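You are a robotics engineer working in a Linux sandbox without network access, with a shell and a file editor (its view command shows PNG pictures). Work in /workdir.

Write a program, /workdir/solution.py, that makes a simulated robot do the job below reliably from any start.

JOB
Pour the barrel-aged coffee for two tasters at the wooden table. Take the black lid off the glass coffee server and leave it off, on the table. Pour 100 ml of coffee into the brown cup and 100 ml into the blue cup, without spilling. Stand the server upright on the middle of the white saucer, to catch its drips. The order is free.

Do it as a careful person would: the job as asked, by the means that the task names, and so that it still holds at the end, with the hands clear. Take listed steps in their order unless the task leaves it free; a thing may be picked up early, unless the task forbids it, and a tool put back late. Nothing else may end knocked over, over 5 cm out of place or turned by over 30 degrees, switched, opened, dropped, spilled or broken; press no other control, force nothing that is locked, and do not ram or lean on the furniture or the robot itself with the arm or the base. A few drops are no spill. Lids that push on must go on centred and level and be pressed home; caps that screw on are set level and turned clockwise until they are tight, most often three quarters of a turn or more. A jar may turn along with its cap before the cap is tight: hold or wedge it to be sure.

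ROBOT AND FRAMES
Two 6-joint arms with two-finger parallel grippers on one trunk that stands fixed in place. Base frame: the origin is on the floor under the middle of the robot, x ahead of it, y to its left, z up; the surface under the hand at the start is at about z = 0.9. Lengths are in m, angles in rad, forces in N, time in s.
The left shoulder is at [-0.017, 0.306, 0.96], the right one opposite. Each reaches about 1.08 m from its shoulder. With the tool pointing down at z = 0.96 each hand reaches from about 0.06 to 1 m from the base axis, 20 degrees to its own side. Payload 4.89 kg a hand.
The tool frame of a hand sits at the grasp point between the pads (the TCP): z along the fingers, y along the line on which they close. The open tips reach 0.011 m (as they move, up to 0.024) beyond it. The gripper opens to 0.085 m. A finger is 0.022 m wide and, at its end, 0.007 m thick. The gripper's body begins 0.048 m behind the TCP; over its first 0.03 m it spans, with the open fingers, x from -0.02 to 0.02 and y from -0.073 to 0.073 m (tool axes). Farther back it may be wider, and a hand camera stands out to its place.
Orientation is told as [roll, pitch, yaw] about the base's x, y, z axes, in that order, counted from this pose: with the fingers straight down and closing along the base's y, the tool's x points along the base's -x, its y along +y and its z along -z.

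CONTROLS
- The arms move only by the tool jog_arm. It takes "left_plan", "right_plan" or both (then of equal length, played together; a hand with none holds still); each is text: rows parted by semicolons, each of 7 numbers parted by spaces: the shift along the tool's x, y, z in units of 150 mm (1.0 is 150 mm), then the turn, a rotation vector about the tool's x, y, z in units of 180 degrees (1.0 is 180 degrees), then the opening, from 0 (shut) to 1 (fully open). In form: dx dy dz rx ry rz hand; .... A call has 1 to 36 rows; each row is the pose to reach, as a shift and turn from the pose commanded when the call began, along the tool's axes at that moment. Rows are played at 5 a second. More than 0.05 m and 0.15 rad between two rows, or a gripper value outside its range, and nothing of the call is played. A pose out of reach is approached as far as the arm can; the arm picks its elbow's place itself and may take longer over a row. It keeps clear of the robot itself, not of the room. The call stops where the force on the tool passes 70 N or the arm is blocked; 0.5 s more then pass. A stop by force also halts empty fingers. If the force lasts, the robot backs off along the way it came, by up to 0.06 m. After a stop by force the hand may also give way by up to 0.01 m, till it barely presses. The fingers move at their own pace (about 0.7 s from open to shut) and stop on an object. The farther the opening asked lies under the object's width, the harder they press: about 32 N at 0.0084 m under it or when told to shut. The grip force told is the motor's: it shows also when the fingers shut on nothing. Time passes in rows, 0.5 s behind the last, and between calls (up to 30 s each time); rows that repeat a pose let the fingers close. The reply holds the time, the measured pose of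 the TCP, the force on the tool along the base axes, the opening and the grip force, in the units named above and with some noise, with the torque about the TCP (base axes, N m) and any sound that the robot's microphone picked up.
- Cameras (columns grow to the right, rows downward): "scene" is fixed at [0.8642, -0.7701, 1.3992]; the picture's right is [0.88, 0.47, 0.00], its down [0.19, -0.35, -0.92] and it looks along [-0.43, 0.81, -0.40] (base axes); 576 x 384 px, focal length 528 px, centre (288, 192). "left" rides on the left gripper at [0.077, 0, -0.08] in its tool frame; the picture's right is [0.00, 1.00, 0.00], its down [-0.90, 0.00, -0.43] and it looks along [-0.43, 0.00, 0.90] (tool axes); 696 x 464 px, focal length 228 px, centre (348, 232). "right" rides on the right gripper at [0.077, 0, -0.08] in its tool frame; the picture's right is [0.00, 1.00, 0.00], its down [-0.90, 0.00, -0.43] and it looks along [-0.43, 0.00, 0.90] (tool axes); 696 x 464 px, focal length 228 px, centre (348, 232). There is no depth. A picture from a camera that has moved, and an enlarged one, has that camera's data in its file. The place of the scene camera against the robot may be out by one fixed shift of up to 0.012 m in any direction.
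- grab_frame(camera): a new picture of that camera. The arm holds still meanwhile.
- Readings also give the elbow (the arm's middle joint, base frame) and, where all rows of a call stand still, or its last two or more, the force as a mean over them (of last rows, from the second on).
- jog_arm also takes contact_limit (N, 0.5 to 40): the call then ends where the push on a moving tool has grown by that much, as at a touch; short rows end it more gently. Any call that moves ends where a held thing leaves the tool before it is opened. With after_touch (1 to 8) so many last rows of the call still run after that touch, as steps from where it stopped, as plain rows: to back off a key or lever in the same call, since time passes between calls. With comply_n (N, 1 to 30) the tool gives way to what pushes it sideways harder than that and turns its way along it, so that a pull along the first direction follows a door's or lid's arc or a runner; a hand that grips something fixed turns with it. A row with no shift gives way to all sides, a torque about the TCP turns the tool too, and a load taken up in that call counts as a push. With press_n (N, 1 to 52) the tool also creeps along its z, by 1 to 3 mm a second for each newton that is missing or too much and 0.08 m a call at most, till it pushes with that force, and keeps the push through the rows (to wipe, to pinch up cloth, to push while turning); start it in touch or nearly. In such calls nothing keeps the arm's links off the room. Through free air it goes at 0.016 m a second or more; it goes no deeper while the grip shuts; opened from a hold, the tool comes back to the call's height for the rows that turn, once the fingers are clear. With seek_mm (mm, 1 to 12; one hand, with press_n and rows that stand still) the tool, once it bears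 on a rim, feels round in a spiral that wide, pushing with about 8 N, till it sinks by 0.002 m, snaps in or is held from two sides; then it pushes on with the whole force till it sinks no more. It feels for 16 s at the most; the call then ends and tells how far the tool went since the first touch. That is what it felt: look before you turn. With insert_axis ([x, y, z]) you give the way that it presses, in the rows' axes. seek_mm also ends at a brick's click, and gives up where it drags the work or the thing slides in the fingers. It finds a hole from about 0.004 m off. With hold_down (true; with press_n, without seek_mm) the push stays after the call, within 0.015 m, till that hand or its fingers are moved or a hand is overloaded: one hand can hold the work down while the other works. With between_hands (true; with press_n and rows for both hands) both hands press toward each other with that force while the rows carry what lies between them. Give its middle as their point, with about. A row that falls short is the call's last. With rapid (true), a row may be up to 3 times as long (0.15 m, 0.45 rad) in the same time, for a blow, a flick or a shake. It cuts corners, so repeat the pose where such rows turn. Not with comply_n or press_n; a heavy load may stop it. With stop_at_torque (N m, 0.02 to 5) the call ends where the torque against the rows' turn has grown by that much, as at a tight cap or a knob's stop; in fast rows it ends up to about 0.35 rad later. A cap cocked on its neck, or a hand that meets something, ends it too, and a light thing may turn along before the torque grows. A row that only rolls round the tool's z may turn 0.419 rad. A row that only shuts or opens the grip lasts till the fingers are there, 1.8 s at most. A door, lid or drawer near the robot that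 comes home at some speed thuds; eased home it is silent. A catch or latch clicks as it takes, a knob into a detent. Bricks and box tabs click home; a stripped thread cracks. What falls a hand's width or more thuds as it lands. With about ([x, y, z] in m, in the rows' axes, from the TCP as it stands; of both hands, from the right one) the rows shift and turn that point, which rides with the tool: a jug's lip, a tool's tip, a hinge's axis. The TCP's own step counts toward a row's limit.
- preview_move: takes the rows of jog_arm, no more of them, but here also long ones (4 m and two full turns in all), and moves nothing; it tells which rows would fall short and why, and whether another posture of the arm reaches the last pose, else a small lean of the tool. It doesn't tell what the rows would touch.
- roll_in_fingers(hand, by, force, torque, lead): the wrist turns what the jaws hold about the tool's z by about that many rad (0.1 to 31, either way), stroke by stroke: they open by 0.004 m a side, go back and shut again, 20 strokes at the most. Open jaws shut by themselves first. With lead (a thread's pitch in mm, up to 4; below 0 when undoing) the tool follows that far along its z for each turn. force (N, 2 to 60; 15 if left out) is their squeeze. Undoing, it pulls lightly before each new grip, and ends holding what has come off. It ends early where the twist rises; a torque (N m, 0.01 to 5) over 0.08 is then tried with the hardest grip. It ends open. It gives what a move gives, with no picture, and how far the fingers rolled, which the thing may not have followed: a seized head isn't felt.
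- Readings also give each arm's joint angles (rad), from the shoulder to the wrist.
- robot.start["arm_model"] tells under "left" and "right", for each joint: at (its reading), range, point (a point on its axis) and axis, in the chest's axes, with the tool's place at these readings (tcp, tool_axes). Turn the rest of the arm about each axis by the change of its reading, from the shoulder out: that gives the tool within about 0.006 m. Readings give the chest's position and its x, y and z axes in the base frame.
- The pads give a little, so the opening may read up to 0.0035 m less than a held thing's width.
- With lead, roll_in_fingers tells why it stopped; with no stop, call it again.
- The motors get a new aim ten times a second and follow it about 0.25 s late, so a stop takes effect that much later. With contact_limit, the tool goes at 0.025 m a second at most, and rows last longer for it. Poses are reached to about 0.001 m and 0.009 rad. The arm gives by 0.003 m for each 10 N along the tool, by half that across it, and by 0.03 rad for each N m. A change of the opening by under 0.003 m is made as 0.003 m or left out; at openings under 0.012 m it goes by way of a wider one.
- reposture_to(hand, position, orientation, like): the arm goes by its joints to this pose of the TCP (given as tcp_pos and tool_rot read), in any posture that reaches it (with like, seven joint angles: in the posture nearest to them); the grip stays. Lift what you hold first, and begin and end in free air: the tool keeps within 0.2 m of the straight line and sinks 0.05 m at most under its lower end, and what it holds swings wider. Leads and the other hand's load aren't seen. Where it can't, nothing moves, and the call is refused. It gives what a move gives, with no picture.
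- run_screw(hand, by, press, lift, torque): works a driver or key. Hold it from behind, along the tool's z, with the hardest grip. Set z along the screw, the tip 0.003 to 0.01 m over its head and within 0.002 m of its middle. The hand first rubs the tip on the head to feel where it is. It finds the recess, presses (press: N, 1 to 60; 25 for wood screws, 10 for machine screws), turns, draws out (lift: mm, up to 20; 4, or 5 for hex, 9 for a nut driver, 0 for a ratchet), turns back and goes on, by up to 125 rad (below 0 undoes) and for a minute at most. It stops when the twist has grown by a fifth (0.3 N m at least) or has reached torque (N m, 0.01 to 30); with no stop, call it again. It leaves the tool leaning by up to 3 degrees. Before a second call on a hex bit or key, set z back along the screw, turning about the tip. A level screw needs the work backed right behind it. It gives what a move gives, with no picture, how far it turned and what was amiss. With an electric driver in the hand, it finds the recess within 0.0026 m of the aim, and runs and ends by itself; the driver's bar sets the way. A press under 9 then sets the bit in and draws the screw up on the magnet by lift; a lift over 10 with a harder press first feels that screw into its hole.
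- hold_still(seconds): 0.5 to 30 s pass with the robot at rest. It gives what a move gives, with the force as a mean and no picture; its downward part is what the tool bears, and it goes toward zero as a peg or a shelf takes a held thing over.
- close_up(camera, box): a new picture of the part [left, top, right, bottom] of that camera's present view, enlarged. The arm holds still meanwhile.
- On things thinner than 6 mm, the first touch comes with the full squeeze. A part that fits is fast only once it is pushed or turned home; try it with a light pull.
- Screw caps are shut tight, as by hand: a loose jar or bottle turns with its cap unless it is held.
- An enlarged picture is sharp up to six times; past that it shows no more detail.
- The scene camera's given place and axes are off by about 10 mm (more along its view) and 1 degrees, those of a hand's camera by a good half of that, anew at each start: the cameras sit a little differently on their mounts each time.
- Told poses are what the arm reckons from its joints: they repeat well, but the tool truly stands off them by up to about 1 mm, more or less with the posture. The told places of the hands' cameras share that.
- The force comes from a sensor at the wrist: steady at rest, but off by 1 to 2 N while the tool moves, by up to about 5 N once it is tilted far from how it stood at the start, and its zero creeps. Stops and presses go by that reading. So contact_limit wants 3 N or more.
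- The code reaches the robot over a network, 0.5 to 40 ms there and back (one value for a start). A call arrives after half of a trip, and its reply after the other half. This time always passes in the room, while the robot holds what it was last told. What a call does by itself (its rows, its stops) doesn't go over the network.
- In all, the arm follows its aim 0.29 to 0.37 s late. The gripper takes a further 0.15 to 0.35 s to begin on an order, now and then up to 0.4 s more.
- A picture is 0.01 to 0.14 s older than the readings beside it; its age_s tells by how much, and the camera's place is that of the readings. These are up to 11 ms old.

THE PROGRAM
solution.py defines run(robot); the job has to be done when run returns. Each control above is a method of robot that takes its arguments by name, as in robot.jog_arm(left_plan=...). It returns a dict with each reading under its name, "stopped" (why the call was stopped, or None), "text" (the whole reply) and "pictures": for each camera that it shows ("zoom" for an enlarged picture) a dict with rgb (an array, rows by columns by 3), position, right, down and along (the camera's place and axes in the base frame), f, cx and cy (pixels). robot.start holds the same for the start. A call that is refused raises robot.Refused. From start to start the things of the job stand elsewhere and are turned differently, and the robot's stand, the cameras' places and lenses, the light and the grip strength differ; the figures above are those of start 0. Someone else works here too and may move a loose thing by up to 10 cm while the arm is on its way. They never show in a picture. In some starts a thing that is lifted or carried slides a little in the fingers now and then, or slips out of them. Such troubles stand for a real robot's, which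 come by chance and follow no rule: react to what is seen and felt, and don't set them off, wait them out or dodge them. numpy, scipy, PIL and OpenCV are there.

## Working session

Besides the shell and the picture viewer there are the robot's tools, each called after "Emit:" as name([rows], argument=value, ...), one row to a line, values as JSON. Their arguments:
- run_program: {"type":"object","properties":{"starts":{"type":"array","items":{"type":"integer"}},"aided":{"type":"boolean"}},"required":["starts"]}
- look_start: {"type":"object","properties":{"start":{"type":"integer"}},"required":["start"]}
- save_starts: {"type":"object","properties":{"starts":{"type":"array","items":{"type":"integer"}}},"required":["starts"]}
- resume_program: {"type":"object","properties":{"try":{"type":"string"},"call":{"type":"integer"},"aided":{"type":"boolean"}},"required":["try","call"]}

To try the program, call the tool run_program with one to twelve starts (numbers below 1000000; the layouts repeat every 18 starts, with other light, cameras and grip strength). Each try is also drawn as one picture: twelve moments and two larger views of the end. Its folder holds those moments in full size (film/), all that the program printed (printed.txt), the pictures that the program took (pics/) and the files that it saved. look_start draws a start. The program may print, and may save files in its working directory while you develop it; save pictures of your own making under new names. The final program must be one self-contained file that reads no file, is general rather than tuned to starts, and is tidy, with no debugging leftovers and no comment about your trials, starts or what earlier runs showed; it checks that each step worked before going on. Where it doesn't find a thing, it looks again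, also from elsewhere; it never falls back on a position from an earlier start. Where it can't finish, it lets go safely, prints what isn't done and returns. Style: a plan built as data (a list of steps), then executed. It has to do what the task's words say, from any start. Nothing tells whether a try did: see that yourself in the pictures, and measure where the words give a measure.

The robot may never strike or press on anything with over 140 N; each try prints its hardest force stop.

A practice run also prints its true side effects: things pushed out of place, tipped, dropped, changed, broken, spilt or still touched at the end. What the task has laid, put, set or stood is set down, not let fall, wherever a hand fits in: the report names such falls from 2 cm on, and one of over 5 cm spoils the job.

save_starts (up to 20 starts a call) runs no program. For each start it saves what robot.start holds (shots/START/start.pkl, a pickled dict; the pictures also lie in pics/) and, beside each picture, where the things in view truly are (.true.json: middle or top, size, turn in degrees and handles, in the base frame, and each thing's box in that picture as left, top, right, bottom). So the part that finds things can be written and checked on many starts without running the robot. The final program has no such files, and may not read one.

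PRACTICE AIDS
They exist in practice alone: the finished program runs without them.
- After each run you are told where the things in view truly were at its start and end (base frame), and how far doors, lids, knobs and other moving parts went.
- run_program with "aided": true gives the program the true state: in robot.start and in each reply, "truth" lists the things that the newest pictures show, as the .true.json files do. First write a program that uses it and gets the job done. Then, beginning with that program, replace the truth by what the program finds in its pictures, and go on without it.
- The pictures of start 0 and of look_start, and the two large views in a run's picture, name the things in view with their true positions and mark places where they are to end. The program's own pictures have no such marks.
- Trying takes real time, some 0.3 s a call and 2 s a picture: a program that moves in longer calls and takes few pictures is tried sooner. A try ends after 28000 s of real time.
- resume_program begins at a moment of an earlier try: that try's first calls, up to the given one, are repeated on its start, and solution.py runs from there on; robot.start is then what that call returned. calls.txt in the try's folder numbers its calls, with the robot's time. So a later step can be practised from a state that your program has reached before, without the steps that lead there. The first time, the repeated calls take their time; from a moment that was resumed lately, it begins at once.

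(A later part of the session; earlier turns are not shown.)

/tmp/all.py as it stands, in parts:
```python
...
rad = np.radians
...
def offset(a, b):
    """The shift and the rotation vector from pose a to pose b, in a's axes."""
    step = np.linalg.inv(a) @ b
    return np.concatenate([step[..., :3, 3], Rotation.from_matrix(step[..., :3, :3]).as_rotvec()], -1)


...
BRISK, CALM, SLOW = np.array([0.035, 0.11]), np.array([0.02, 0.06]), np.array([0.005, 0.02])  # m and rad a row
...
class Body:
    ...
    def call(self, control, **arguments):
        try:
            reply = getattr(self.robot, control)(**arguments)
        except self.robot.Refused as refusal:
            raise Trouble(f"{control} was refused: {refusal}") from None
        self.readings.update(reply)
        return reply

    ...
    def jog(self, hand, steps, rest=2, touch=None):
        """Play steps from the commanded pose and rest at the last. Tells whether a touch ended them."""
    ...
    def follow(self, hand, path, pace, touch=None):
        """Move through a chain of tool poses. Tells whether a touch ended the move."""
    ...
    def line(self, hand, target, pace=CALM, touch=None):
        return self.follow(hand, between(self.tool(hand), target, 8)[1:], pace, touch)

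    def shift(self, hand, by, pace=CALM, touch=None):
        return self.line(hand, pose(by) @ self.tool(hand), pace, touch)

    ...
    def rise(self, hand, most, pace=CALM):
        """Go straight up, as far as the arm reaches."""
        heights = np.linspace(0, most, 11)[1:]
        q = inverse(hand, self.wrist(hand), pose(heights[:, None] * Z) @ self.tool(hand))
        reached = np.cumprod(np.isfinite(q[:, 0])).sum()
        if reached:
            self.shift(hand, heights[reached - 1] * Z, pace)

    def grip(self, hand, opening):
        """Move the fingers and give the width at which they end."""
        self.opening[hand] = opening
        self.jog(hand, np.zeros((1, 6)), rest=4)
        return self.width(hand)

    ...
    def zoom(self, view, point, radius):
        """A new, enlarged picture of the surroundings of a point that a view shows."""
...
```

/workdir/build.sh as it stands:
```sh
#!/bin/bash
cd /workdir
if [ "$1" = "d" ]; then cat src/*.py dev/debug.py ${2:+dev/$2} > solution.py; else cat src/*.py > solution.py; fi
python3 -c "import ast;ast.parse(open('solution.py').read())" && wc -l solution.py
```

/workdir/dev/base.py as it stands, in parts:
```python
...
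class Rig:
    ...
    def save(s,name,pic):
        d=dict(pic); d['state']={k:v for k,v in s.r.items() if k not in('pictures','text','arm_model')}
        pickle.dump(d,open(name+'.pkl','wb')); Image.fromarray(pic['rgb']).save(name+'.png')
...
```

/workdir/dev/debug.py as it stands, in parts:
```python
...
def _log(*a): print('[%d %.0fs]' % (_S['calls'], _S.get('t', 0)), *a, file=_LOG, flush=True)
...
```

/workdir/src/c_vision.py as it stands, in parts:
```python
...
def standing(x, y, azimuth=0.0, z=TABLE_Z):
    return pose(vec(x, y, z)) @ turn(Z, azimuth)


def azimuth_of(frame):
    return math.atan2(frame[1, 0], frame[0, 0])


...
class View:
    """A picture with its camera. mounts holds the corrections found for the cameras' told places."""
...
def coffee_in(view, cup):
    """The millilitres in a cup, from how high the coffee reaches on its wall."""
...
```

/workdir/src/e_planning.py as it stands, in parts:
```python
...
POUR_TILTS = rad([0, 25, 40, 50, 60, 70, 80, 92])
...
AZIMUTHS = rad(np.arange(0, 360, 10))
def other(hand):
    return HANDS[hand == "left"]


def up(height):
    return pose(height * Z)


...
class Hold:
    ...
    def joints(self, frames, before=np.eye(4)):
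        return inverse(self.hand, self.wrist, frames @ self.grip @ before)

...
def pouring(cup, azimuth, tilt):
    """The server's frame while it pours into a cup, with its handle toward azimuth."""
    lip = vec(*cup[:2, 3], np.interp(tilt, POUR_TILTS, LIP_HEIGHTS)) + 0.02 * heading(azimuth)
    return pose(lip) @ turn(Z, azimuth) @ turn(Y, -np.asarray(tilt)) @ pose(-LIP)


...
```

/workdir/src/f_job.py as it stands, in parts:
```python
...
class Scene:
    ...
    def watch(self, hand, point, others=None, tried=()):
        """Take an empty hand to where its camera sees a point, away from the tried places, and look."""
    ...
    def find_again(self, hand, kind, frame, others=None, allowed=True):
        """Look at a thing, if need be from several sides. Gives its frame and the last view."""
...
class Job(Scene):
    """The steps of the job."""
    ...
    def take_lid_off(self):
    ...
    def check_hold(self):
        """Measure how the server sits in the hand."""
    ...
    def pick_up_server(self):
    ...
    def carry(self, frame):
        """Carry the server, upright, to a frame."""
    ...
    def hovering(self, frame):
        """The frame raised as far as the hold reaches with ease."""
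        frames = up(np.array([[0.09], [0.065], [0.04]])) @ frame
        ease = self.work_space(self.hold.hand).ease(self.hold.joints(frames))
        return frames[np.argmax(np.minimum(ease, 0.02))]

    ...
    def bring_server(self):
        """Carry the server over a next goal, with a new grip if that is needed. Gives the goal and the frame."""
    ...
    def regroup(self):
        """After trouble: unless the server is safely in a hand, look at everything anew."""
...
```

```bash
cd /workdir; cat dev/debug.py; cat dev/ed.py; cat dev/show.py; cat dev/x5.py; ls dev; ls runs/015_start12 | head -100; cat runs/015_start12/log.txt | cut -c1-200 | tail -120
```

```text
# ================= DEBUG (dev only) =================
import pickle as _pk, time as _tm
from PIL import Image as _Im
np.set_printoptions(precision=3, suppress=True, linewidth=200)
_LOG = open('log.txt', 'w'); _S = {'n': 0, 'calls': 0, 'truth': None}
def _log(*a): print('[%d %.0fs]' % (_S['calls'], _S.get('t', 0)), *a, file=_LOG, flush=True)
_call = Body.call
def _call2(self, control, **k):
    _S['calls'] += 1
    r = _call(self, control, **k); _S['t'] = r.get('time', _S.get('t', 0))
    if r.get('truth') is not None and control in ('grab_frame', 'close_up'): _S['truth'] = r['truth']
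    if r.get('stopped'): _log('STOP', r['stopped'][:100], {h: (r.get(h + '_tcp_pos'), r.get(h + '_contact_force'), r.get(h + '_gripper_width')) for h in HANDS if h + '_plan' in k})
    if r.get('heard'): _log('HEARD', r['heard'])
    if control in ('grab_frame', 'close_up'):
        _S['pic'] = r['pictures']['zoom' if control == 'close_up' else k['camera']]
    return r
Body.call = _call2
_vi = View.__init__
def _vi2(self, *a, **k): _vi(self, *a, **k); self.no = _S['calls']; self.pic = a[1]; self.truth = _S['truth']
View.__init__ = _vi2
def _dump(tag, view, **k):
    _pk.dump(dict(camera=view.camera, pic=view.pic, mounts=dict(view.mounts), opening=view.opening, wood=view.wood_colour, truth=view.truth, **k), open('v%03d_%s.pkl' % (view.no, tag), 'wb'))
def _desc(f): return '%.4f %.4f %.4f az %.1f tilt %.1f' % (*f[:3, 3], np.degrees(azimuth_of(f)), np.degrees(np.arccos(min(1, f[2, 2]))))
def _tr(view, kind):
    out = []
    for t in view.truth or []:
        if t['name'].endswith(kind.split()[-1]):
            a = rad(t.get('yaw') or 0); c = np.array(t['centre'][:2]) + {'cup': 0.013, 'saucer': 0}.get(kind, 0.0113) * heading(a)[:2]
            out.append('T(%.4f %.4f %.4f az %.0f tilt %s)' % (*c, t.get('foot_top_z', [0])[0], np.degrees(wrap(a + np.pi)), t.get('tilt')))
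    return ' '.join(out)
_fo = fit_outline
def fit_outline(views, kind, frame, *a, **k):
    f, share = _fo(views, kind, frame, *a, **k)
    if not _S.get('quiet') and (len(views) == 1 or kind == 'server' and share > 0.3):
        _log('fit', kind, len(views), _desc(f), 'share %.2f' % share, 'moved', offset(frame, f)[:3] * 1000, np.degrees(offset(frame, f)[3:]).round(1), _tr(views[-1], kind))
        if len(views) == 1: _dump(kind.replace(' ', ''), views[0], kind=kind, before=frame, after=f)
    return f, share
_cal = calibrate
def calibrate(views, things, mounts):
    _S['quiet'] = True; _cal(views, things, mounts); _S['quiet'] = False
    _log('mounts', len(things), {h: m * 1000 for h, m in mounts.items()})
_ci = coffee_in
def coffee_in(view, cup):
    _S['quiet'] = True; _dump('level', view, cup=cup, tilt=_S.get('tilt'))
    try: v = _ci(view, cup)
    finally: _S['quiet'] = False
    j = _S['job']; _log('ml %.1f' % v, 'tilt %.2f' % np.degrees(np.arccos(min(1, j.held_server()[2, 2]))) if j.hold else '', [t.get('tilt') for t in view.truth or [] if t['name'] == 'coffee server'], 'w', j.hold and j.body.width(j.hold.hand))
    return v
def _wrap(cls, name):
    f = getattr(cls, name)
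    def g(self, *a, **k):
        _S['job'] = self; t = _tm.process_time()
        _log('>', name, *[(x.hand, x.wrist, HOOKS_ID.get(id(x))) if isinstance(x, Hold) else _desc(x) if getattr(x, 'shape', 0) == (4, 4) else x for x in a if not callable(x) and not isinstance(x, list) and getattr(x, 'shape', (4, 4)) == (4, 4)])
        if name == 'identify':
            _pk.dump([(v.camera, v.pic, v.truth, v.opening) for v in a[0]], open('survey%d.pkl' % self.surveys, 'wb'))
        try: return f(self, *a, **k)
        except Trouble as e: _log('! %s: %s' % (name, e)); raise
    setattr(cls, name, g)
HOOKS_ID = {id(h): n for h, n in zip(HOOKS, [p[2:] for p in itertools.product(HANDS, (1, -1), (1, -1), *HOOK_ANGLES)])}
for _n in 'identify watch find_again'.split(): _wrap(Scene, _n)
for _n in 'lay_lid_down reach_handle let_go pick_up_server slide_server carry set_down stand_aside'.split(): _wrap(Job, _n)
_grip = Body.grip
def _grip2(self, hand, opening):
    w = _grip(self, hand, opening); _log('grip', hand, opening, '->', w, self.readings[hand + '_tcp_pos'], self.readings[hand + '_contact_force']); return w
Body.grip = _grip2
_search = search
def search(views, kind, *a, **k):
    r = _search(views, kind, *a, **k); len(views) > 5 or _log('search', kind, [(xy.round(3).tolist(), round(float(s), 2)) for xy, s in r])
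    if len(views) == 1: _dump('search' + kind, views[0], kind=kind)
    return r
def sub(f,*pairs):
    s=open(f).read()
    for a,b in zip(pairs[::2],pairs[1::2]):
        assert a in s,(f,a); s=s.replace(a,b)
    open(f,'w').write(s)
def cut(f,a,b,new):
    s=open(f).read(); i=s.index(a); j=s.index(b,i); open(f,'w').write(s[:i]+new+s[j:])
import sys,pickle,glob
src=''.join(open(f).read() for f in sorted(glob.glob('src/[abcde]_*.py'))); exec(src)
from PIL import Image, ImageDraw
np.set_printoptions(precision=2,suppress=True,linewidth=200)
def load(f):
    d=pickle.load(open(f,'rb')); v=View(d['camera'],d['pic'],d['mounts'],d['opening'],d['wood']); return v,d
def draw(v,kind,frames,S=2,crop=None):
    im=Image.fromarray((255*(v.rgb/255)**0.75).astype(np.uint8)).resize((696*S,464*S),Image.BICUBIC); D=ImageDraw.Draw(im)
    for fr,col in zip(frames,['cyan','magenta','yellow']):
        own,_=outline(kind,apply(np.linalg.inv(fr),v.eye[None])[0]); U=v.project(apply(fr,own))*S
        for u in U:
            if np.isfinite(u).all(): D.ellipse([u[0]-1,u[1]-1,u[0]+1,u[1]+1],fill=col)
    if crop:
        c=np.nanmedian(U,0); w=max(np.nanpercentile(np.abs(U-c),97)*1.3,100); im=im.crop([c[0]-w*1.2,c[1]-w*0.8,c[0]+w*1.2,c[1]+w*0.8])
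    return im
def sheet(ims,cols=2,w=780):
    h=w*2//3; M=Image.new('RGB',(w*cols,h*((len(ims)+cols-1)//cols)))
    for j,im in enumerate(ims): M.paste(im.resize((w,h),Image.LANCZOS),((j%cols)*w,(j//cols)*h))
    M.save('dev/o.png')
if __name__=='__main__':
    ims=[]
    for f in sys.argv[1:]:
        v,d=load(f); im=draw(v,d['kind'],[d['before'],d['after']],3,True) if 'after' in d else Image.fromarray(v.rgb.astype(np.uint8)); ims.append(im)
    sheet(ims,2 if len(ims)<5 else 3,780 if len(ims)<5 else 560)
def run(robot):
    g=Rig(robot); h='right'
    c,az,t=server_now(g); c[2]=0.9
    p,R=hook_pose(c,az,math.radians(20),0.0775,0.085,1,lean=math.radians(15),depth=0.010)
    grip=(sframe(az).T@(p-c),sframe(az).T@R)
    g.open[h]=0.019/0.085
    g.repost(h,ik(h,p-0.06*R[:,2]+[0,0,0.15],R,-1)); g.joints(h,ik(h,p-0.05*R[:,2],R,-1)); g.line(h,p-0.05*R[:,2],R)
    g.line(h,p,R,step=0.01,contact_limit=6); g.call('hold_still',seconds=1); brief(g,h,'zero')
    g.grip(h,0); brief(g,h,'grip'); g.snap(h,'grip')
    g.line(h,p+[0,0,0.08],R,step=0.005); g.call('hold_still',seconds=2); brief(g,h,'hold'); print(short(server_now(g)[2])); g.snap(h,'lifted')
    sc=np.array([0.83,-0.23,0.918]); az2=math.radians(-70)
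    def weigh(n):
        g.line(h,*held(grip,sc+[0,0,0.06],sframe(az2)),step=0.02,turn=0.06); g.line(h,*held(grip,sc,sframe(az2)),step=0.004); g.grip(h,0.017/0.085); g.call('hold_still',seconds=2)
        zoomat(g,'scene',np.array([0.88,-0.23,0.93]),0.1,n); print(short(server_now(g)[2])); g.grip(h,0)
        g.line(h,*held(grip,sc+[0,0,0.08],sframe(az2)),step=0.005)
    weigh('w0')
    cup=np.array([0.688,0.140,0.959]); az3=math.radians(-55)
    g.line('left',[0.45,0.25,1.3]); pl,Rl=campose(cup+[0.0,0.06,0.27],cup,down=(0.5,-1,0)); print(ik('left',pl,Rl,1)); g.joints('left',ik('left',pl,Rl,1))
    zoomat(g,'left',cup,0.06,'c_empty')
    lip=cup+0.022*hdir(az3)+[0,0,0.04]
    g.line(h,*held(grip,*pour_pose(lip+[0,0,0.08],az3,0)),step=0.02,turn=0.06)
    g.line(h,*held(grip,*pour_pose(lip+[0,0,0.01],az3,math.radians(40))),step=0.02,turn=0.05)
    for th in range(42,72,2):
        g.line(h,*held(grip,*pour_pose(lip,az3,math.radians(th))),turn=0.01); g.call('hold_still',seconds=2); brief(g,h,str(th))
        r=zoomat(g,'left',cup,0.06,'c%02d'%th); print([short(t) for t in truth(r,'coffee server')])
    print(r['truth'])
    g.line(h,*held(grip,*pour_pose(lip+[0,0,0.01],az3,math.radians(40))),step=0.02,turn=0.08)
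    g.line(h,*held(grip,*pour_pose(lip+[0,0,0.08],az3,0)),step=0.02,turn=0.06)
    weigh('w1'); zoomat(g,'left',cup,0.06,'c_full')
base.py
cal.pkl
core.py
debug.py
ed.py
fitmodel.py
layouts.pkl
layouts.py
m_l0.png
m_l1.png
m_r0.png
m_r1.png
m_sc0.png
m_sc1.png
mini.py
mock.py
mont.py
o.png
p1.py
p2.py
p3.py
rect.py
show.py
summ.py
survey1.py
t1.py
v1.py
v2.py
v3.py
v4.py
vol.py
x1.py
x2.py
x3.py
x4.py
x5.py
y1.py
calls.txt
film
film.png
log.txt
pics
printed.txt
solution.py
survey1.pkl
v026_server.pkl
v035_searchlid.pkl
v039_server.pkl
v041_server.pkl
v048_server.pkl
v050_server.pkl
v052_cup.pkl
v053_level.pkl
v056_level.pkl
v058_level.pkl
v060_level.pkl
v062_level.pkl
v064_level.pkl
v066_level.pkl
v068_level.pkl
v070_level.pkl
v072_level.pkl
v074_level.pkl
v076_level.pkl
v078_level.pkl
v082_server.pkl
v084_cup.pkl
v085_level.pkl
v088_level.pkl
v090_level.pkl
v092_level.pkl
v094_level.pkl
v096_level.pkl
v098_level.pkl
v100_level.pkl
v103_server.pkl
v105_cup.pkl
v106_level.pkl
v109_level.pkl
v111_level.pkl
v113_level.pkl
v115_level.pkl
v117_level.pkl
v119_level.pkl
v121_level.pkl
v123_level.pkl
v127_server.pkl
v129_cup.pkl
v130_level.pkl
v133_level.pkl
v135_level.pkl
v137_level.pkl
v139_level.pkl
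v141_level.pkl
v143_level.pkl
v145_level.pkl
v147_level.pkl
v149_level.pkl
v151_level.pkl
v153_level.pkl
v155_level.pkl
v157_level.pkl
v161_server.pkl
v163_cup.pkl
v164_level.pkl
v167_level.pkl
v169_level.pkl
v171_level.pkl
v173_level.pkl
v175_level.pkl
v177_level.pkl
v179_level.pkl
v182_server.pkl
v184_cup.pkl
v185_level.pkl
v189_level.pkl
v191_level.pkl
v193_level.pkl
v195_level.pkl
v197_level.pkl
v199_level.pkl
v202_server.pkl
v204_cup.pkl
v205_level.pkl
v209_level.pkl
v211_level.pkl
v213_level.pkl
v215_level.pkl
v217_level.pkl
v219_level.pkl
v221_level.pkl
v223_level.pkl
v227_saucer.pkl
v228_server.pkl
v233_server.pkl
[35 83s] > pick_up_server
[35 83s] > reach_handle ('right', -1, (1, 16, 0)) 0.019
[39 94s] fit server 1 0.5151 -0.0622 0.9000 az -47.5 tilt 0.0 share 0.66 moved [0.226 1.851 0.   ] [ 0.   0.  -0.5] T(0.5124 -0.0646 0.9000 az -48 tilt 0)
[41 96s] fit server 1 0.5150 -0.0624 0.9000 az -47.6 tilt 0.0 share 0.74 moved [ 0.12  -0.165  0.   ] [ 0.   0.  -0.1] T(0.5124 -0.0646 0.9000 az -48 tilt 0)
[42 99s] grip right 0.019 -> 0.0189 [0.5076, -0.1665, 1.0068] [-0.7, -2.8, 2.3]
[45 105s] grip right 0 -> 0.0111 [0.5599, -0.1248, 0.9871] [-0.5, -3.0, 1.2]
[48 110s] fit server 1 0.5170 -0.0644 1.0010 az -48.1 tilt 2.4 share 0.41 moved [2.321 0.616 1.222] [-2.1 -1.  -0.7] T(0.5153 -0.0647 0.9980 az -47 tilt 2)
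[48 110s] > carry 0.3577 -0.0305 0.9910 az -30.0 tilt 0.0
[50 114s] fit server 1 0.3573 -0.0299 0.9911 az -31.0 tilt 0.4 share 0.40 moved [-0.144  0.254  0.003] [-0.6 -0.2 -1.1] T(0.3551 -0.0335 0.9890 az -29 tilt 1)
[50 114s] > find_again left cup 0.2954 0.0055 0.9000 az 0.0 tilt 0.0
[50 114s] > watch left
[52 118s] fit cup 1 0.2949 0.0060 0.9000 az -1.2 tilt 0.0 share 0.96 moved [-0.508  0.442  0.   ] [ 0.   0.  -1.2] T(0.2951 0.0062 0.9000 az 8 tilt 0) T(0.6880 0.1400 0.9000 az -90 tilt 0)
[53 118s] ml 0.0 tilt 0.43 [1] w 0.0108
[56 127s] ml 0.0 tilt 45.51 [44] w 0.0108
[58 130s] ml 0.0 tilt 48.90 [48] w 0.0108
[60 134s] ml 0.0 tilt 52.47 [51] w 0.0108
[62 138s] ml 0.0 tilt 56.01 [55] w 0.0108
[64 141s] ml 0.0 tilt 59.30 [58] w 0.0108
[66 145s] ml 0.0 tilt 62.94 [61] w 0.0108
[68 149s] ml 3.3 tilt 66.25 [65] w 0.0108
[70 152s] ml 41.9 tilt 70.25 [69] w 0.0108
[72 156s] ml 75.4 tilt 73.37 [72] w 0.0108
[74 159s] ml 93.6 tilt 75.39 [74] w 0.0108
[76 162s] ml 99.2 tilt 75.90 [74] w 0.0108
[78 168s] ml 90.2 tilt 0.43 [1] w 0.0108
[78 168s] > carry 0.3572 -0.0300 0.9910 az -30.0 tilt 0.0
[82 174s] fit server 1 0.3569 -0.0290 0.9912 az -30.0 tilt 1.4 share 0.39 moved [-0.664  0.177  0.323] [0.7 0.9 0.2] T(0.3550 -0.0337 0.9880 az -28 tilt 1)
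[82 174s] > find_again left cup 0.2949 0.0060 0.9000 az -1.2 tilt 0.0
[82 174s] > watch left
[84 179s] fit cup 1 0.2949 0.0060 0.9000 az -1.1 tilt 0.0 share 0.88 moved [0.062 0.085 0.   ] [0. 0. 0.] T(0.2951 0.0062 0.9000 az 8 tilt 0) T(0.6880 0.1400 0.9000 az -90 tilt 0)
[85 179s] ml 95.5 tilt 1.43 [1] w 0.0108
[88 190s] ml 92.3 tilt 71.48 [71] w 0.0108
[90 192s] ml 91.8 tilt 72.15 [71] w 0.0108
[92 195s] ml 91.8 tilt 72.61 [72] w 0.0108
[94 198s] ml 91.8 tilt 73.44 [73] w 0.0108
[96 201s] ml 91.3 tilt 74.17 [73] w 0.0108
[98 204s] ml 101.3 tilt 74.99 [74] w 0.0108
[100 209s] ml 93.4 tilt 0.16 [3] w 0.0108
[100 209s] > carry 0.3573 -0.0300 0.9910 az -30.0 tilt 0.0
[103 216s] fit server 1 0.3567 -0.0320 0.9910 az -30.6 tilt 2.8 share 0.42 moved [ 0.2   -1.696  0.304] [-2.6 -0.2 -0.7] T(0.3552 -0.0324 0.9880 az -30 tilt 3)
[103 216s] > find_again left cup 0.2949 0.0060 0.9000 az -1.1 tilt 0.0
[103 216s] > watch left
[105 219s] fit cup 1 0.2954 0.0062 0.9000 az -0.7 tilt 0.0 share 0.94 moved [0.427 0.147 0.   ] [0.  0.  0.4] T(0.2951 0.0062 0.9000 az 8 tilt 0) T(0.6880 0.1400 0.9000 az -90 tilt 0)
[106 219s] ml 90.7 tilt 2.82 [3] w 0.0108
[109 230s] ml 90.7 tilt 70.47 [70] w 0.0108
[111 232s] ml 90.2 tilt 71.39 [71] w 0.0108
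[113 235s] ml 90.7 tilt 71.98 [71] w 0.0108
[115 238s] ml 90.2 tilt 72.79 [72] w 0.0108
[117 241s] ml 90.2 tilt 73.56 [73] w 0.0108
[119 244s] ml 90.7 tilt 74.37 [74] w 0.0108
[121 247s] ml 102.9 tilt 75.37 [75] w 0.0108
[123 252s] ml 94.4 tilt 0.18 [2] w 0.0108
[123 252s] > carry 0.3577 -0.0298 0.9910 az -30.0 tilt 0.0
[127 259s] fit server 1 0.3582 -0.0309 0.9908 az -32.3 tilt 1.8 share 0.45 moved [ 0.411 -1.073 -0.186] [-1.9 -0.3 -2. ] T(0.3563 -0.0322 0.9880 az -31 tilt 2)
[127 259s] > find_again left cup 0.2954 0.0062 0.9000 az -0.7 tilt 0.0
[127 259s] > watch left
[129 263s] fit cup 1 0.2944 0.0062 0.9000 az 8.9 tilt 0.0 share 0.94 moved [-0.925 -0.002  0.   ] [0.  0.  9.6] T(0.2951 0.0062 0.9000 az 8 tilt 0) T(0.6880 0.1400 0.9000 az -90 tilt 0)
[130 263s] ml 94.7 tilt 1.83 [2] w 0.0108
[133 273s] ml 95.0 tilt 70.76 [70] w 0.0108
[135 276s] ml 94.4 tilt 71.35 [71] w 0.0108
[137 278s] ml 94.7 tilt 71.35 [71] w 0.0108
[139 281s] ml 94.4 tilt 71.99 [71] w 0.0108
[141 284s] ml 95.0 tilt 72.57 [72] w 0.0108
[143 287s] ml 94.4 tilt 72.57 [72] w 0.0108
[145 290s] ml 94.7 tilt 73.22 [72] w 0.0108
[147 293s] ml 94.4 tilt 73.80 [73] w 0.0108
[149 296s] ml 95.0 tilt 74.44 [74] w 0.0108
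[151 298s] ml 94.4 tilt 74.92 [74] w 0.0108
[153 301s] ml 94.4 tilt 74.92 [74] w 0.0108
[155 304s] ml 105.0 tilt 75.72 [75] w 0.0108
[157 310s] ml 96.6 tilt 0.37 [0] w 0.0108
[157 310s] > carry 0.7340 0.0842 0.9910 az -50.0 tilt 0.0
[161 321s] fit server 1 0.7334 0.0845 0.9899 az -49.5 tilt 0.1 share 0.48 moved [-0.584 -0.235 -0.423] [-0.  -0.1  0.7] T(0.7306 0.0815 0.9890 az -49 tilt 0)
[161 321s] > find_again left cup 0.6877 0.1393 0.9000 az 0.0 tilt 0.0
[161 321s] > watch left
[163 327s] fit cup 1 0.6880 0.1396 0.9000 az 0.6 tilt 0.0 share 0.85 moved [0.323 0.262 0.   ] [0.  0.  0.6] T(0.2951 0.0062 0.9000 az 8 tilt 0) T(0.6880 0.1400 0.9000 az -90 tilt 0)
[164 327s] ml 0.0 tilt 0.10 [0] w 0.0108
[167 337s] ml 0.0 tilt 74.05 [74] w 0.0105
[169 341s] ml 17.8 tilt 77.61 [77] w 0.0105
[171 345s] ml 55.1 tilt 81.17 [81] w 0.0105
[173 348s] ml 79.1 tilt 84.66 [84] w 0.0105
[175 352s] ml 97.6 tilt 87.27 [87] w 0.0105
[177 355s] ml 101.3 tilt 87.65 [87] w 0.0105
[179 361s] ml 92.8 tilt 0.25 [3] w 0.0105
[179 361s] > carry 0.7343 0.0844 0.9910 az -50.0 tilt 0.0
[182 368s] fit server 1 0.7319 0.0806 0.9918 az -53.1 tilt 2.7 share 0.48 moved [ 0.279 -4.335  1.069] [-2.5 -0.1 -3.3] T(0.7312 0.0800 0.9880 az -53 tilt 3)
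[182 368s] > find_again left cup 0.6880 0.1396 0.9000 az 0.6 tilt 0.0
[182 368s] > watch left
[184 373s] fit cup 1 0.6883 0.1396 0.9000 az 0.6 tilt 0.0 share 0.94 moved [0.256 0.034 0.   ] [0. 0. 0.] T(0.2951 0.0062 0.9000 az 8 tilt 0) T(0.6880 0.1400 0.9000 az -90 tilt 0)
[185 373s] ml 92.8 tilt 2.43 [2] w 0.0105
[189 386s] ml 92.3 tilt 84.07 [83] w 0.0105
[191 389s] ml 92.3 tilt 84.96 [84] w 0.0105
[193 392s] ml 92.3 tilt 86.01 [85] w 0.0105
[195 395s] ml 92.8 tilt 87.12 [86] w 0.0105
[197 398s] ml 102.4 tilt 88.01 [87] w 0.0105
[199 404s] ml 94.4 tilt 0.20 [0] w 0.0105
[199 404s] > carry 0.7346 0.0845 0.9910 az -50.0 tilt 0.0
[202 411s] fit server 1 0.7344 0.0846 0.9913 az -50.1 tilt 0.2 share 0.52 moved [-0.172 -0.167 -0.102] [-0.1 -0.  -0.1] T(0.7317 0.0817 0.9900 az -50 tilt 0)
[202 411s] > find_again left cup 0.6883 0.1396 0.9000 az 0.6 tilt 0.0
[202 411s] > watch left
[204 416s] fit cup 1 0.6881 0.1396 0.9000 az 1.7 tilt 0.0 share 0.85 moved [-0.201  0.007  0.   ] [0.  0.  1.1] T(0.2951 0.0062 0.9000 az 8 tilt 0) T(0.6880 0.1400 0.9000 az -90 tilt 0)
[205 416s] ml 94.4 tilt 0.16 [0] w 0.0105
[209 428s] ml 93.4 tilt 83.52 [83] w 0.0105
[211 431s] ml 93.4 tilt 84.12 [83] w 0.0105
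[213 434s] ml 93.4 tilt 85.23 [84] w 0.0105
[215 437s] ml 93.4 tilt 85.81 [85] w 0.0105
[217 440s] ml 93.4 tilt 86.85 [86] w 0.0105
[219 443s] ml 93.9 tilt 87.74 [87] w 0.0105
[221 446s] ml 105.0 tilt 88.63 [88] w 0.0105
[223 452s] ml 97.1 tilt 0.05 [0] w 0.0105
[223 452s] > carry 0.8562 -0.0487 0.9990 az -60.0 tilt 0.0
[225 462s] > find_again left saucer 0.8562 -0.0487 0.9000 az 0.0 tilt 0.0
[225 462s] > watch left
[227 466s] fit saucer 1 0.8570 -0.0497 0.9000 az -0.0 tilt 0.0 share 0.86 moved [ 0.767 -0.957  0.   ] [ 0.  0. -0.] T(0.8570 -0.0490 0.9000 az 179 tilt 0)
[227 466s] > set_down 0.8570 -0.0497 0.9090 az -60.0 tilt 0.0
[228 466s] fit server 1 0.8552 -0.0504 0.9991 az -63.3 tilt 3.3 share 0.53 moved [ 0.352 -2.27  -0.259] [-3.4 -0.5 -3.1] T(0.8549 -0.0509 0.9940 az -63 tilt 3)
[230 470s] STOP stopped in row 6 (right hand): the force on the tool changed by as much as was asked; the commanded  {'right': ([0.8916, -0.1191, 0.9947], [0.4, -2.6, 0.3], 0.0105)}
[230 470s] > let_go right 0.019
[231 472s] grip right 0.019 -> 0.0195 [0.8912, -0.1193, 0.9945] [-0.3, -3.9, 2.3]
[233 474s] fit server 1 0.8623 -0.0428 0.9090 az -55.4 tilt 0.0 share 0.40 moved [-3.243  8.082  0.   ] [0.  0.  4.6] T(0.8547 -0.0510 0.9090 az -62 tilt 2)
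```

```bash
cd /workdir; export OMP_NUM_THREADS=1 OPENBLAS_NUM_THREADS=1; R=runs/015_start12; python3 dev/show.py $R/v053_level.pkl $R/v068_level.pkl $R/v070_level.pkl $R/v072_level.pkl $R/v076_level.pkl $R/v078_level.pkl $R/v096_level.pkl $R/v098_level.pkl $R/v100_level.pkl
```

```text
(no output)
```

View /workdir/dev/o.png

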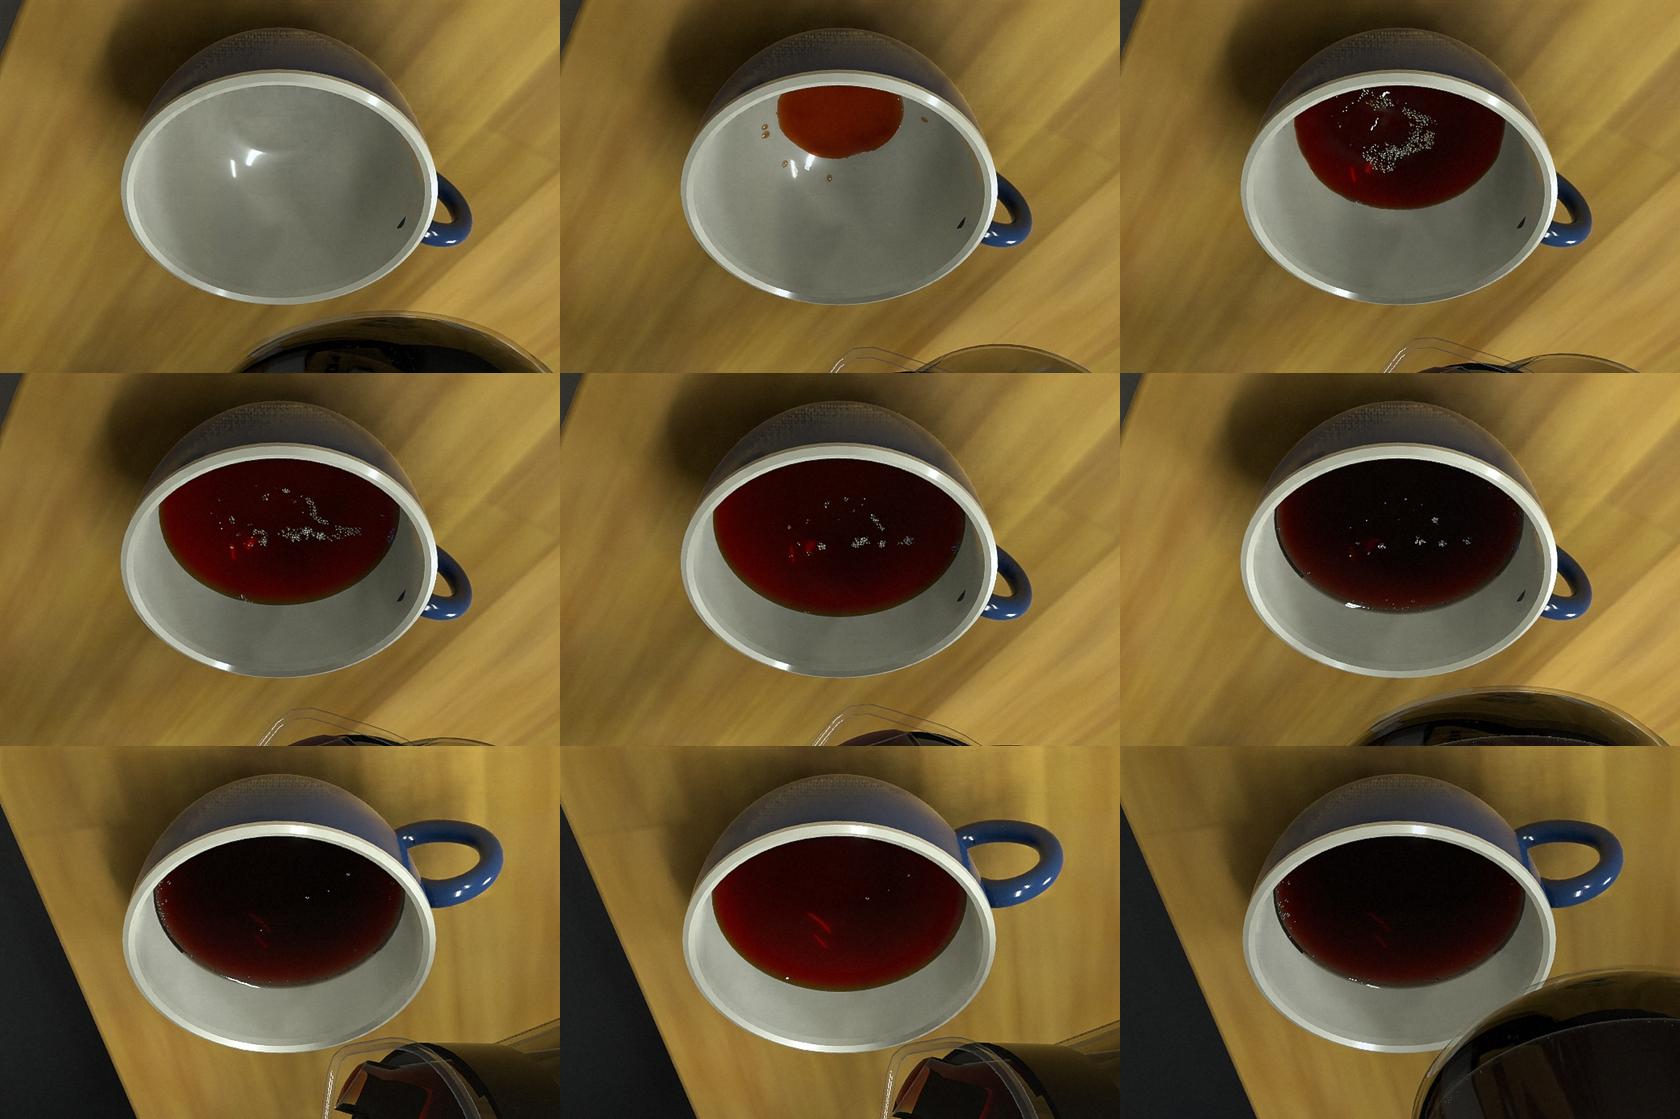

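```bash
cd /workdir; cat > dev/y2.py <<'EOF'

def run(robot):
    job = Job(robot); body = job.body; _S['job'] = job
    job.regroup(); job.take_lid_off(); job.pick_up_server()
    hand = job.hold.hand
    body.mounts['scene'] = np.zeros(6)
    scene = View('scene', robot.start['pictures']['scene'], body.mounts)
    def weigh(tag):
        frames = standing(0.83, -0.23, AZIMUTHS, 0.918)
        frame = standing(0.83, -0.23, rad(-70), 0.918)
        job.carry(job.hovering(frame)); job.check_hold()
        tool = frame @ job.hold.grip
        body.line(hand, up(0.012) @ tool); body.line(hand, up(-0.01) @ tool, SLOW / 2, touch=5)
        body.grip(hand, 0.018); body.call('hold_still', seconds=2)
        v = body.zoom(scene, np.array([0.88, -0.23, 0.93]), 0.1)
        _Im.fromarray(v.rgb.astype(np.uint8)).save('w_%s.png' % tag)
        body.grip(hand, 0); body.shift(hand, 0.015 * Z, SLOW); body.rise(hand, 0.085); job.check_hold()
    weigh('0')
    job.poured[0] = 1
    dry = rad(60)
    for n, target in enumerate((25, 65, 97, 115)):
        index, frame = job.bring_server(); azimuth = azimuth_of(frame); job.check_hold()
        busy = job.hold.joints(pouring(job.cups[index], azimuth, POUR_TILTS[::2]))
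        cup, view = job.find_again(other(hand), 'cup', job.cups[index], busy[np.isfinite(busy[:, 0])])
        tools = lambda a, b, c=20: pouring(cup, azimuth, np.linspace(a, b, c)) @ job.hold.grip
        measure = lambda: coffee_in(body.zoom(view, cup[:3, 3] + 0.05 * Z, 0.06), cup)
        tilt = dry; body.follow(hand, tools(0, tilt), CALM * 0.7); volume = measure()
        while volume < target - 2:
            step = rad(np.clip(0.85 * (target - volume) / 12, 0.5, 2.5)); path = tools(tilt, tilt + step, 2 + int(step / 0.015)); tilt += step
            body.jog(hand, offset(path[0], path[1:]), rest=5)
            before = volume; volume = measure()
            if volume > before + 2:
                for k in range(7 if n in (1, 2) else 1):
                    body.call('hold_still', seconds=1 if n in (1, 2) else 7); volume = measure()
        body.follow(hand, tools(tilt, 0), CALM); dry = tilt - rad(2)
        weigh(str(n + 1))
        tried = []
        for k in range(4 if n == 2 else 2):
            view = job.watch(other(hand), cup[:3, 3] + 0.05 * Z, None, tried); tried.append(view.eye)
            _log('LEVEL', n + 1, view.eye - cup[:3, 3]); measure()
EOF
./build.sh d y2.py
```

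```text
1447 solution.py
```

Emit:
run_program(starts=[12], aided=true)

```text
start 12: the program ran to its end; ended at 570 s after 353 calls; force stops 0; side effects: server is still touched; picture: runs/016_start12/film.png
truly, at the start (base frame, m): coffee server middle [0.52, -0.073, 0.96], turned 132.0 degrees; coffee cup middle [0.308, 0.008, 0.929], turned -172.0 degrees; coffee cup middle [0.688, 0.127, 0.929], turned 90.0 degrees; saucer middle [0.857, -0.049, 0.91], turned -1.0 degrees; coffee bag middle [0.508, 0.217, 0.992], turned 71.0 degrees; server lid middle [0.513, -0.065, 1.017], turned 133.0 degrees
truly, at the end (base frame, m): coffee server middle [0.831, -0.242, 1.077], turned 110.0 degrees; coffee cup middle [0.308, 0.008, 0.929], turned -172.0 degrees; coffee cup middle [0.688, 0.127, 0.929], turned 90.0 degrees; saucer middle [0.857, -0.049, 0.91], turned -1.0 degrees; kitchen scale middle [0.84, -0.23, 0.909], turned 90.0 degrees; kitchen scale tare button middle [0.926, -0.175, 0.919], slid to -0.0 (shut 0.0, open 0.002); coffee bag middle [0.508, 0.217, 0.992], turned 71.0 degrees; server lid middle [0.435, -0.206, 0.911], turned 133.0 degrees
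truly, parts that move: kitchen scale tare button slides from 0 (shut) to 2 (open) mm: -0 at the start, -0 to -0 on the way, -0 at the end
```

```bash
cd /workdir; R=runs/016_start12; grep -E " ml |LEVEL|STOP|!" $R/log.txt | cut -c1-110; python3 - <<'EOF'
from PIL import Image
import glob
fs=sorted(glob.glob('runs/016_start12/w_*.png')); M=Image.new('RGB',(520*3,347*2))
for i,f in enumerate(fs): M.paste(Image.open(f).resize((520,347)),(i%3*520,i//3*347))
M.save('dev/o.png')
EOF
```

```text
[28 66s] STOP stopped in row 5 (right hand): the force on the tool changed by as much as was asked; the comman
[32 76s] STOP stopped in row 7 (right hand): the force on the tool changed by as much as was asked; the comman
[52 113s] STOP stopped in row 7 (right hand): the force on the tool changed by as much as was asked; the comma
[65 141s] ml 0.0 tilt 59.53 [59] w 0.0108
[67 143s] ml 0.0 tilt 61.39 [60] w 0.0108
[69 145s] ml 0.0 tilt 63.27 [62] w 0.0108
[71 148s] ml 0.0 tilt 65.22 [64] w 0.0108
[73 150s] ml 15.6 tilt 66.99 [66] w 0.0108
[75 157s] ml 15.1 tilt 66.99 [66] w 0.0108
[77 159s] ml 27.7 tilt 67.76 [67] w 0.0108
[79 167s] ml 20.3 tilt 67.76 [67] w 0.0108
[81 169s] ml 35.4 tilt 68.34 [67] w 0.0108
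[83 176s] ml 26.9 tilt 68.34 [67] w 0.0108
[90 198s] STOP stopped in row 7 (right hand): the force on the tool changed by as much as was asked; the comma
[99 212s] LEVEL 1 [-0.127  0.107  0.233]
[100 212s] ml 25.8 tilt 0.21 [0] w 0.0108
[102 215s] LEVEL 1 [0.03  0.164 0.233]
[103 215s] ml 27.4 tilt 0.21 [0] w 0.0108
[111 239s] ml 38.7 tilt 66.26 [66] w 0.0108
[113 241s] ml 43.6 tilt 68.26 [68] w 0.0108
[115 243s] ml 43.6 tilt 68.26 [68] w 0.0108
[117 244s] ml 32.9 tilt 68.26 [68] w 0.0108
[119 246s] ml 33.3 tilt 68.26 [68] w 0.0108
[121 248s] ml 32.9 tilt 68.26 [68] w 0.0108
[123 249s] ml 32.9 tilt 68.26 [68] w 0.0108
[125 251s] ml 32.9 tilt 68.26 [68] w 0.0108
[127 252s] ml 32.9 tilt 68.26 [68] w 0.0108
[129 255s] ml 62.8 tilt 70.58 [70] w 0.0108
[131 256s] ml 62.8 tilt 70.58 [70] w 0.0108
[133 258s] ml 55.9 tilt 70.58 [70] w 0.0108
[135 259s] ml 55.9 tilt 70.58 [70] w 0.0108
[137 261s] ml 55.9 tilt 70.58 [70] w 0.0108
[139 262s] ml 55.5 tilt 70.58 [70] w 0.0108
[141 264s] ml 55.9 tilt 70.58 [70] w 0.0108
[143 265s] ml 55.9 tilt 70.58 [70] w 0.0108
[145 267s] ml 65.7 tilt 71.19 [70] w 0.0108
[147 269s] ml 65.3 tilt 71.19 [70] w 0.0108
[149 270s] ml 59.2 tilt 71.19 [70] w 0.0108
[151 272s] ml 58.7 tilt 71.19 [70] w 0.0108
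[153 274s] ml 58.7 tilt 71.19 [70] w 0.0108
[155 275s] ml 58.7 tilt 71.19 [70] w 0.0108
[157 277s] ml 58.5 tilt 71.19 [70] w 0.0108
[159 278s] ml 59.2 tilt 71.19 [70] w 0.0108
[161 280s] ml 68.6 tilt 71.52 [71] w 0.0108
[163 282s] ml 68.2 tilt 71.52 [71] w 0.0108
[165 283s] ml 61.6 tilt 71.52 [71] w 0.0108
[167 285s] ml 60.8 tilt 71.52 [71] w 0.0108
[169 286s] ml 61.2 tilt 71.52 [71] w 0.0108
[171 288s] ml 61.2 tilt 71.52 [71] w 0.0108
[173 289s] ml 60.8 tilt 71.52 [71] w 0.0108
[175 291s] ml 60.8 tilt 71.52 [71] w 0.0108
[177 293s] ml 71.1 tilt 72.13 [71] w 0.0108
[179 294s] ml 64.1 tilt 72.13 [71] w 0.0108
[181 296s] ml 63.7 tilt 72.13 [71] w 0.0108
[183 297s] ml 63.7 tilt 72.13 [71] w 0.0108
[185 299s] ml 63.7 tilt 72.13 [71] w 0.0108
[187 300s] ml 63.3 tilt 72.13 [71] w 0.0108
[189 302s] ml 63.7 tilt 72.13 [71] w 0.0108
[191 304s] ml 63.7 tilt 72.13 [71] w 0.0108
[197 323s] STOP stopped in row 8 (right hand): the force on the tool changed by as much as was asked; the comm
[206 337s] LEVEL 2 [-0.128  0.107  0.233]
[207 337s] ml 62.4 tilt 0.33 [0] w 0.0108
[209 340s] LEVEL 2 [0.031 0.163 0.234]
[210 340s] ml 63.3 tilt 0.33 [0] w 0.0108
[218 365s] ml 63.7 tilt 69.97 [69] w 0.0108
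[220 367s] ml 74.8 tilt 72.23 [71] w 0.0108
[222 369s] ml 66.1 tilt 72.23 [71] w 0.0108
[224 370s] ml 65.7 tilt 72.23 [71] w 0.0108
[226 372s] ml 65.5 tilt 72.23 [71] w 0.0108
[228 373s] ml 66.1 tilt 72.23 [71] w 0.0108
[230 375s] ml 65.7 tilt 72.23 [71] w 0.0108
[232 376s] ml 65.3 tilt 72.23 [71] w 0.0108
[234 378s] ml 65.7 tilt 72.23 [71] w 0.0108
[236 380s] ml 92.8 tilt 74.25 [73] w 0.0108
[238 382s] ml 92.8 tilt 74.25 [73] w 0.0108
[240 383s] ml 83.6 tilt 74.25 [73] w 0.0108
[242 385s] ml 82.5 tilt 74.25 [73] w 0.0108
[244 386s] ml 82.8 tilt 74.25 [73] w 0.0108
[246 388s] ml 82.2 tilt 74.25 [73] w 0.0108
[248 389s] ml 82.5 tilt 74.25 [73] w 0.0108
[250 391s] ml 82.8 tilt 74.25 [73] w 0.0108
[252 393s] ml 102.7 tilt 75.40 [74] w 0.0108
[254 394s] ml 101.9 tilt 75.40 [74] w 0.0108
[256 396s] ml 92.8 tilt 75.40 [74] w 0.0108
[258 398s] ml 93.9 tilt 75.40 [74] w 0.0108
[260 399s] ml 92.8 tilt 75.40 [74] w 0.0108
[262 401s] ml 92.8 tilt 75.40 [74] w 0.0108
[264 402s] ml 92.8 tilt 75.40 [74] w 0.0108
[266 404s] ml 92.3 tilt 75.40 [74] w 0.0108
[268 406s] ml 105.6 tilt 75.70 [75] w 0.0108
[270 407s] ml 96.0 tilt 75.70 [75] w 0.0108
[272 409s] ml 95.5 tilt 75.70 [75] w 0.0108
[274 410s] ml 95.5 tilt 75.70 [75] w 0.0108
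[276 412s] ml 95.5 tilt 75.70 [75] w 0.0108
[278 413s] ml 96.0 tilt 75.70 [75] w 0.0108
[280 415s] ml 96.0 tilt 75.70 [75] w 0.0108
[282 416s] ml 95.8 tilt 75.70 [75] w 0.0108
[288 437s] STOP stopped in row 7 (right hand): the force on the tool changed by as much as was asked; the comm
[297 452s] LEVEL 3 [-0.127  0.108  0.233]
[298 452s] ml 95.0 tilt 0.41 [0] w 0.0108
[300 456s] LEVEL 3 [0.03  0.163 0.234]
[301 456s] ml 99.2 tilt 0.41 [0] w 0.0108
[303 459s] LEVEL 3 [0.156 0.056 0.233]
[304 459s] ml 98.1 tilt 0.41 [0] w 0.0108
[306 466s] LEVEL 3 [ 0.033 -0.166  0.231]
[307 466s] ml 96.3 tilt 0.41 [0] w 0.0108
[315 491s] ml 94.7 tilt 74.27 [73] w 0.0108
[317 493s] ml 95.0 tilt 75.76 [74] w 0.0108
[319 495s] ml 109.3 tilt 77.12 [76] w 0.0108
[321 502s] ml 99.7 tilt 77.17 [75] w 0.0108
[323 504s] ml 116.4 tilt 78.28 [77] w 0.0108
[325 512s] ml 108.2 tilt 78.28 [77] w 0.0108
[327 514s] ml 119.3 tilt 78.49 [77] w 0.0108
[329 521s] ml 110.9 tilt 78.49 [77] w 0.0108
[331 523s] ml 122.0 tilt 79.03 [77] w 0.0108
[333 531s] ml 117.8 tilt 79.03 [77] w 0.0108
[340 553s] STOP stopped in row 8 (right hand): the force on the tool changed by as much as was asked; the comm
[349 567s] LEVEL 4 [-0.127  0.108  0.233]
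[350 567s] ml 117.8 tilt 0.23 [0] w 0.0108
[352 570s] LEVEL 4 [0.03  0.164 0.234]
[353 570s] ml 118.3 tilt 0.30 [0] w 0.0108
```

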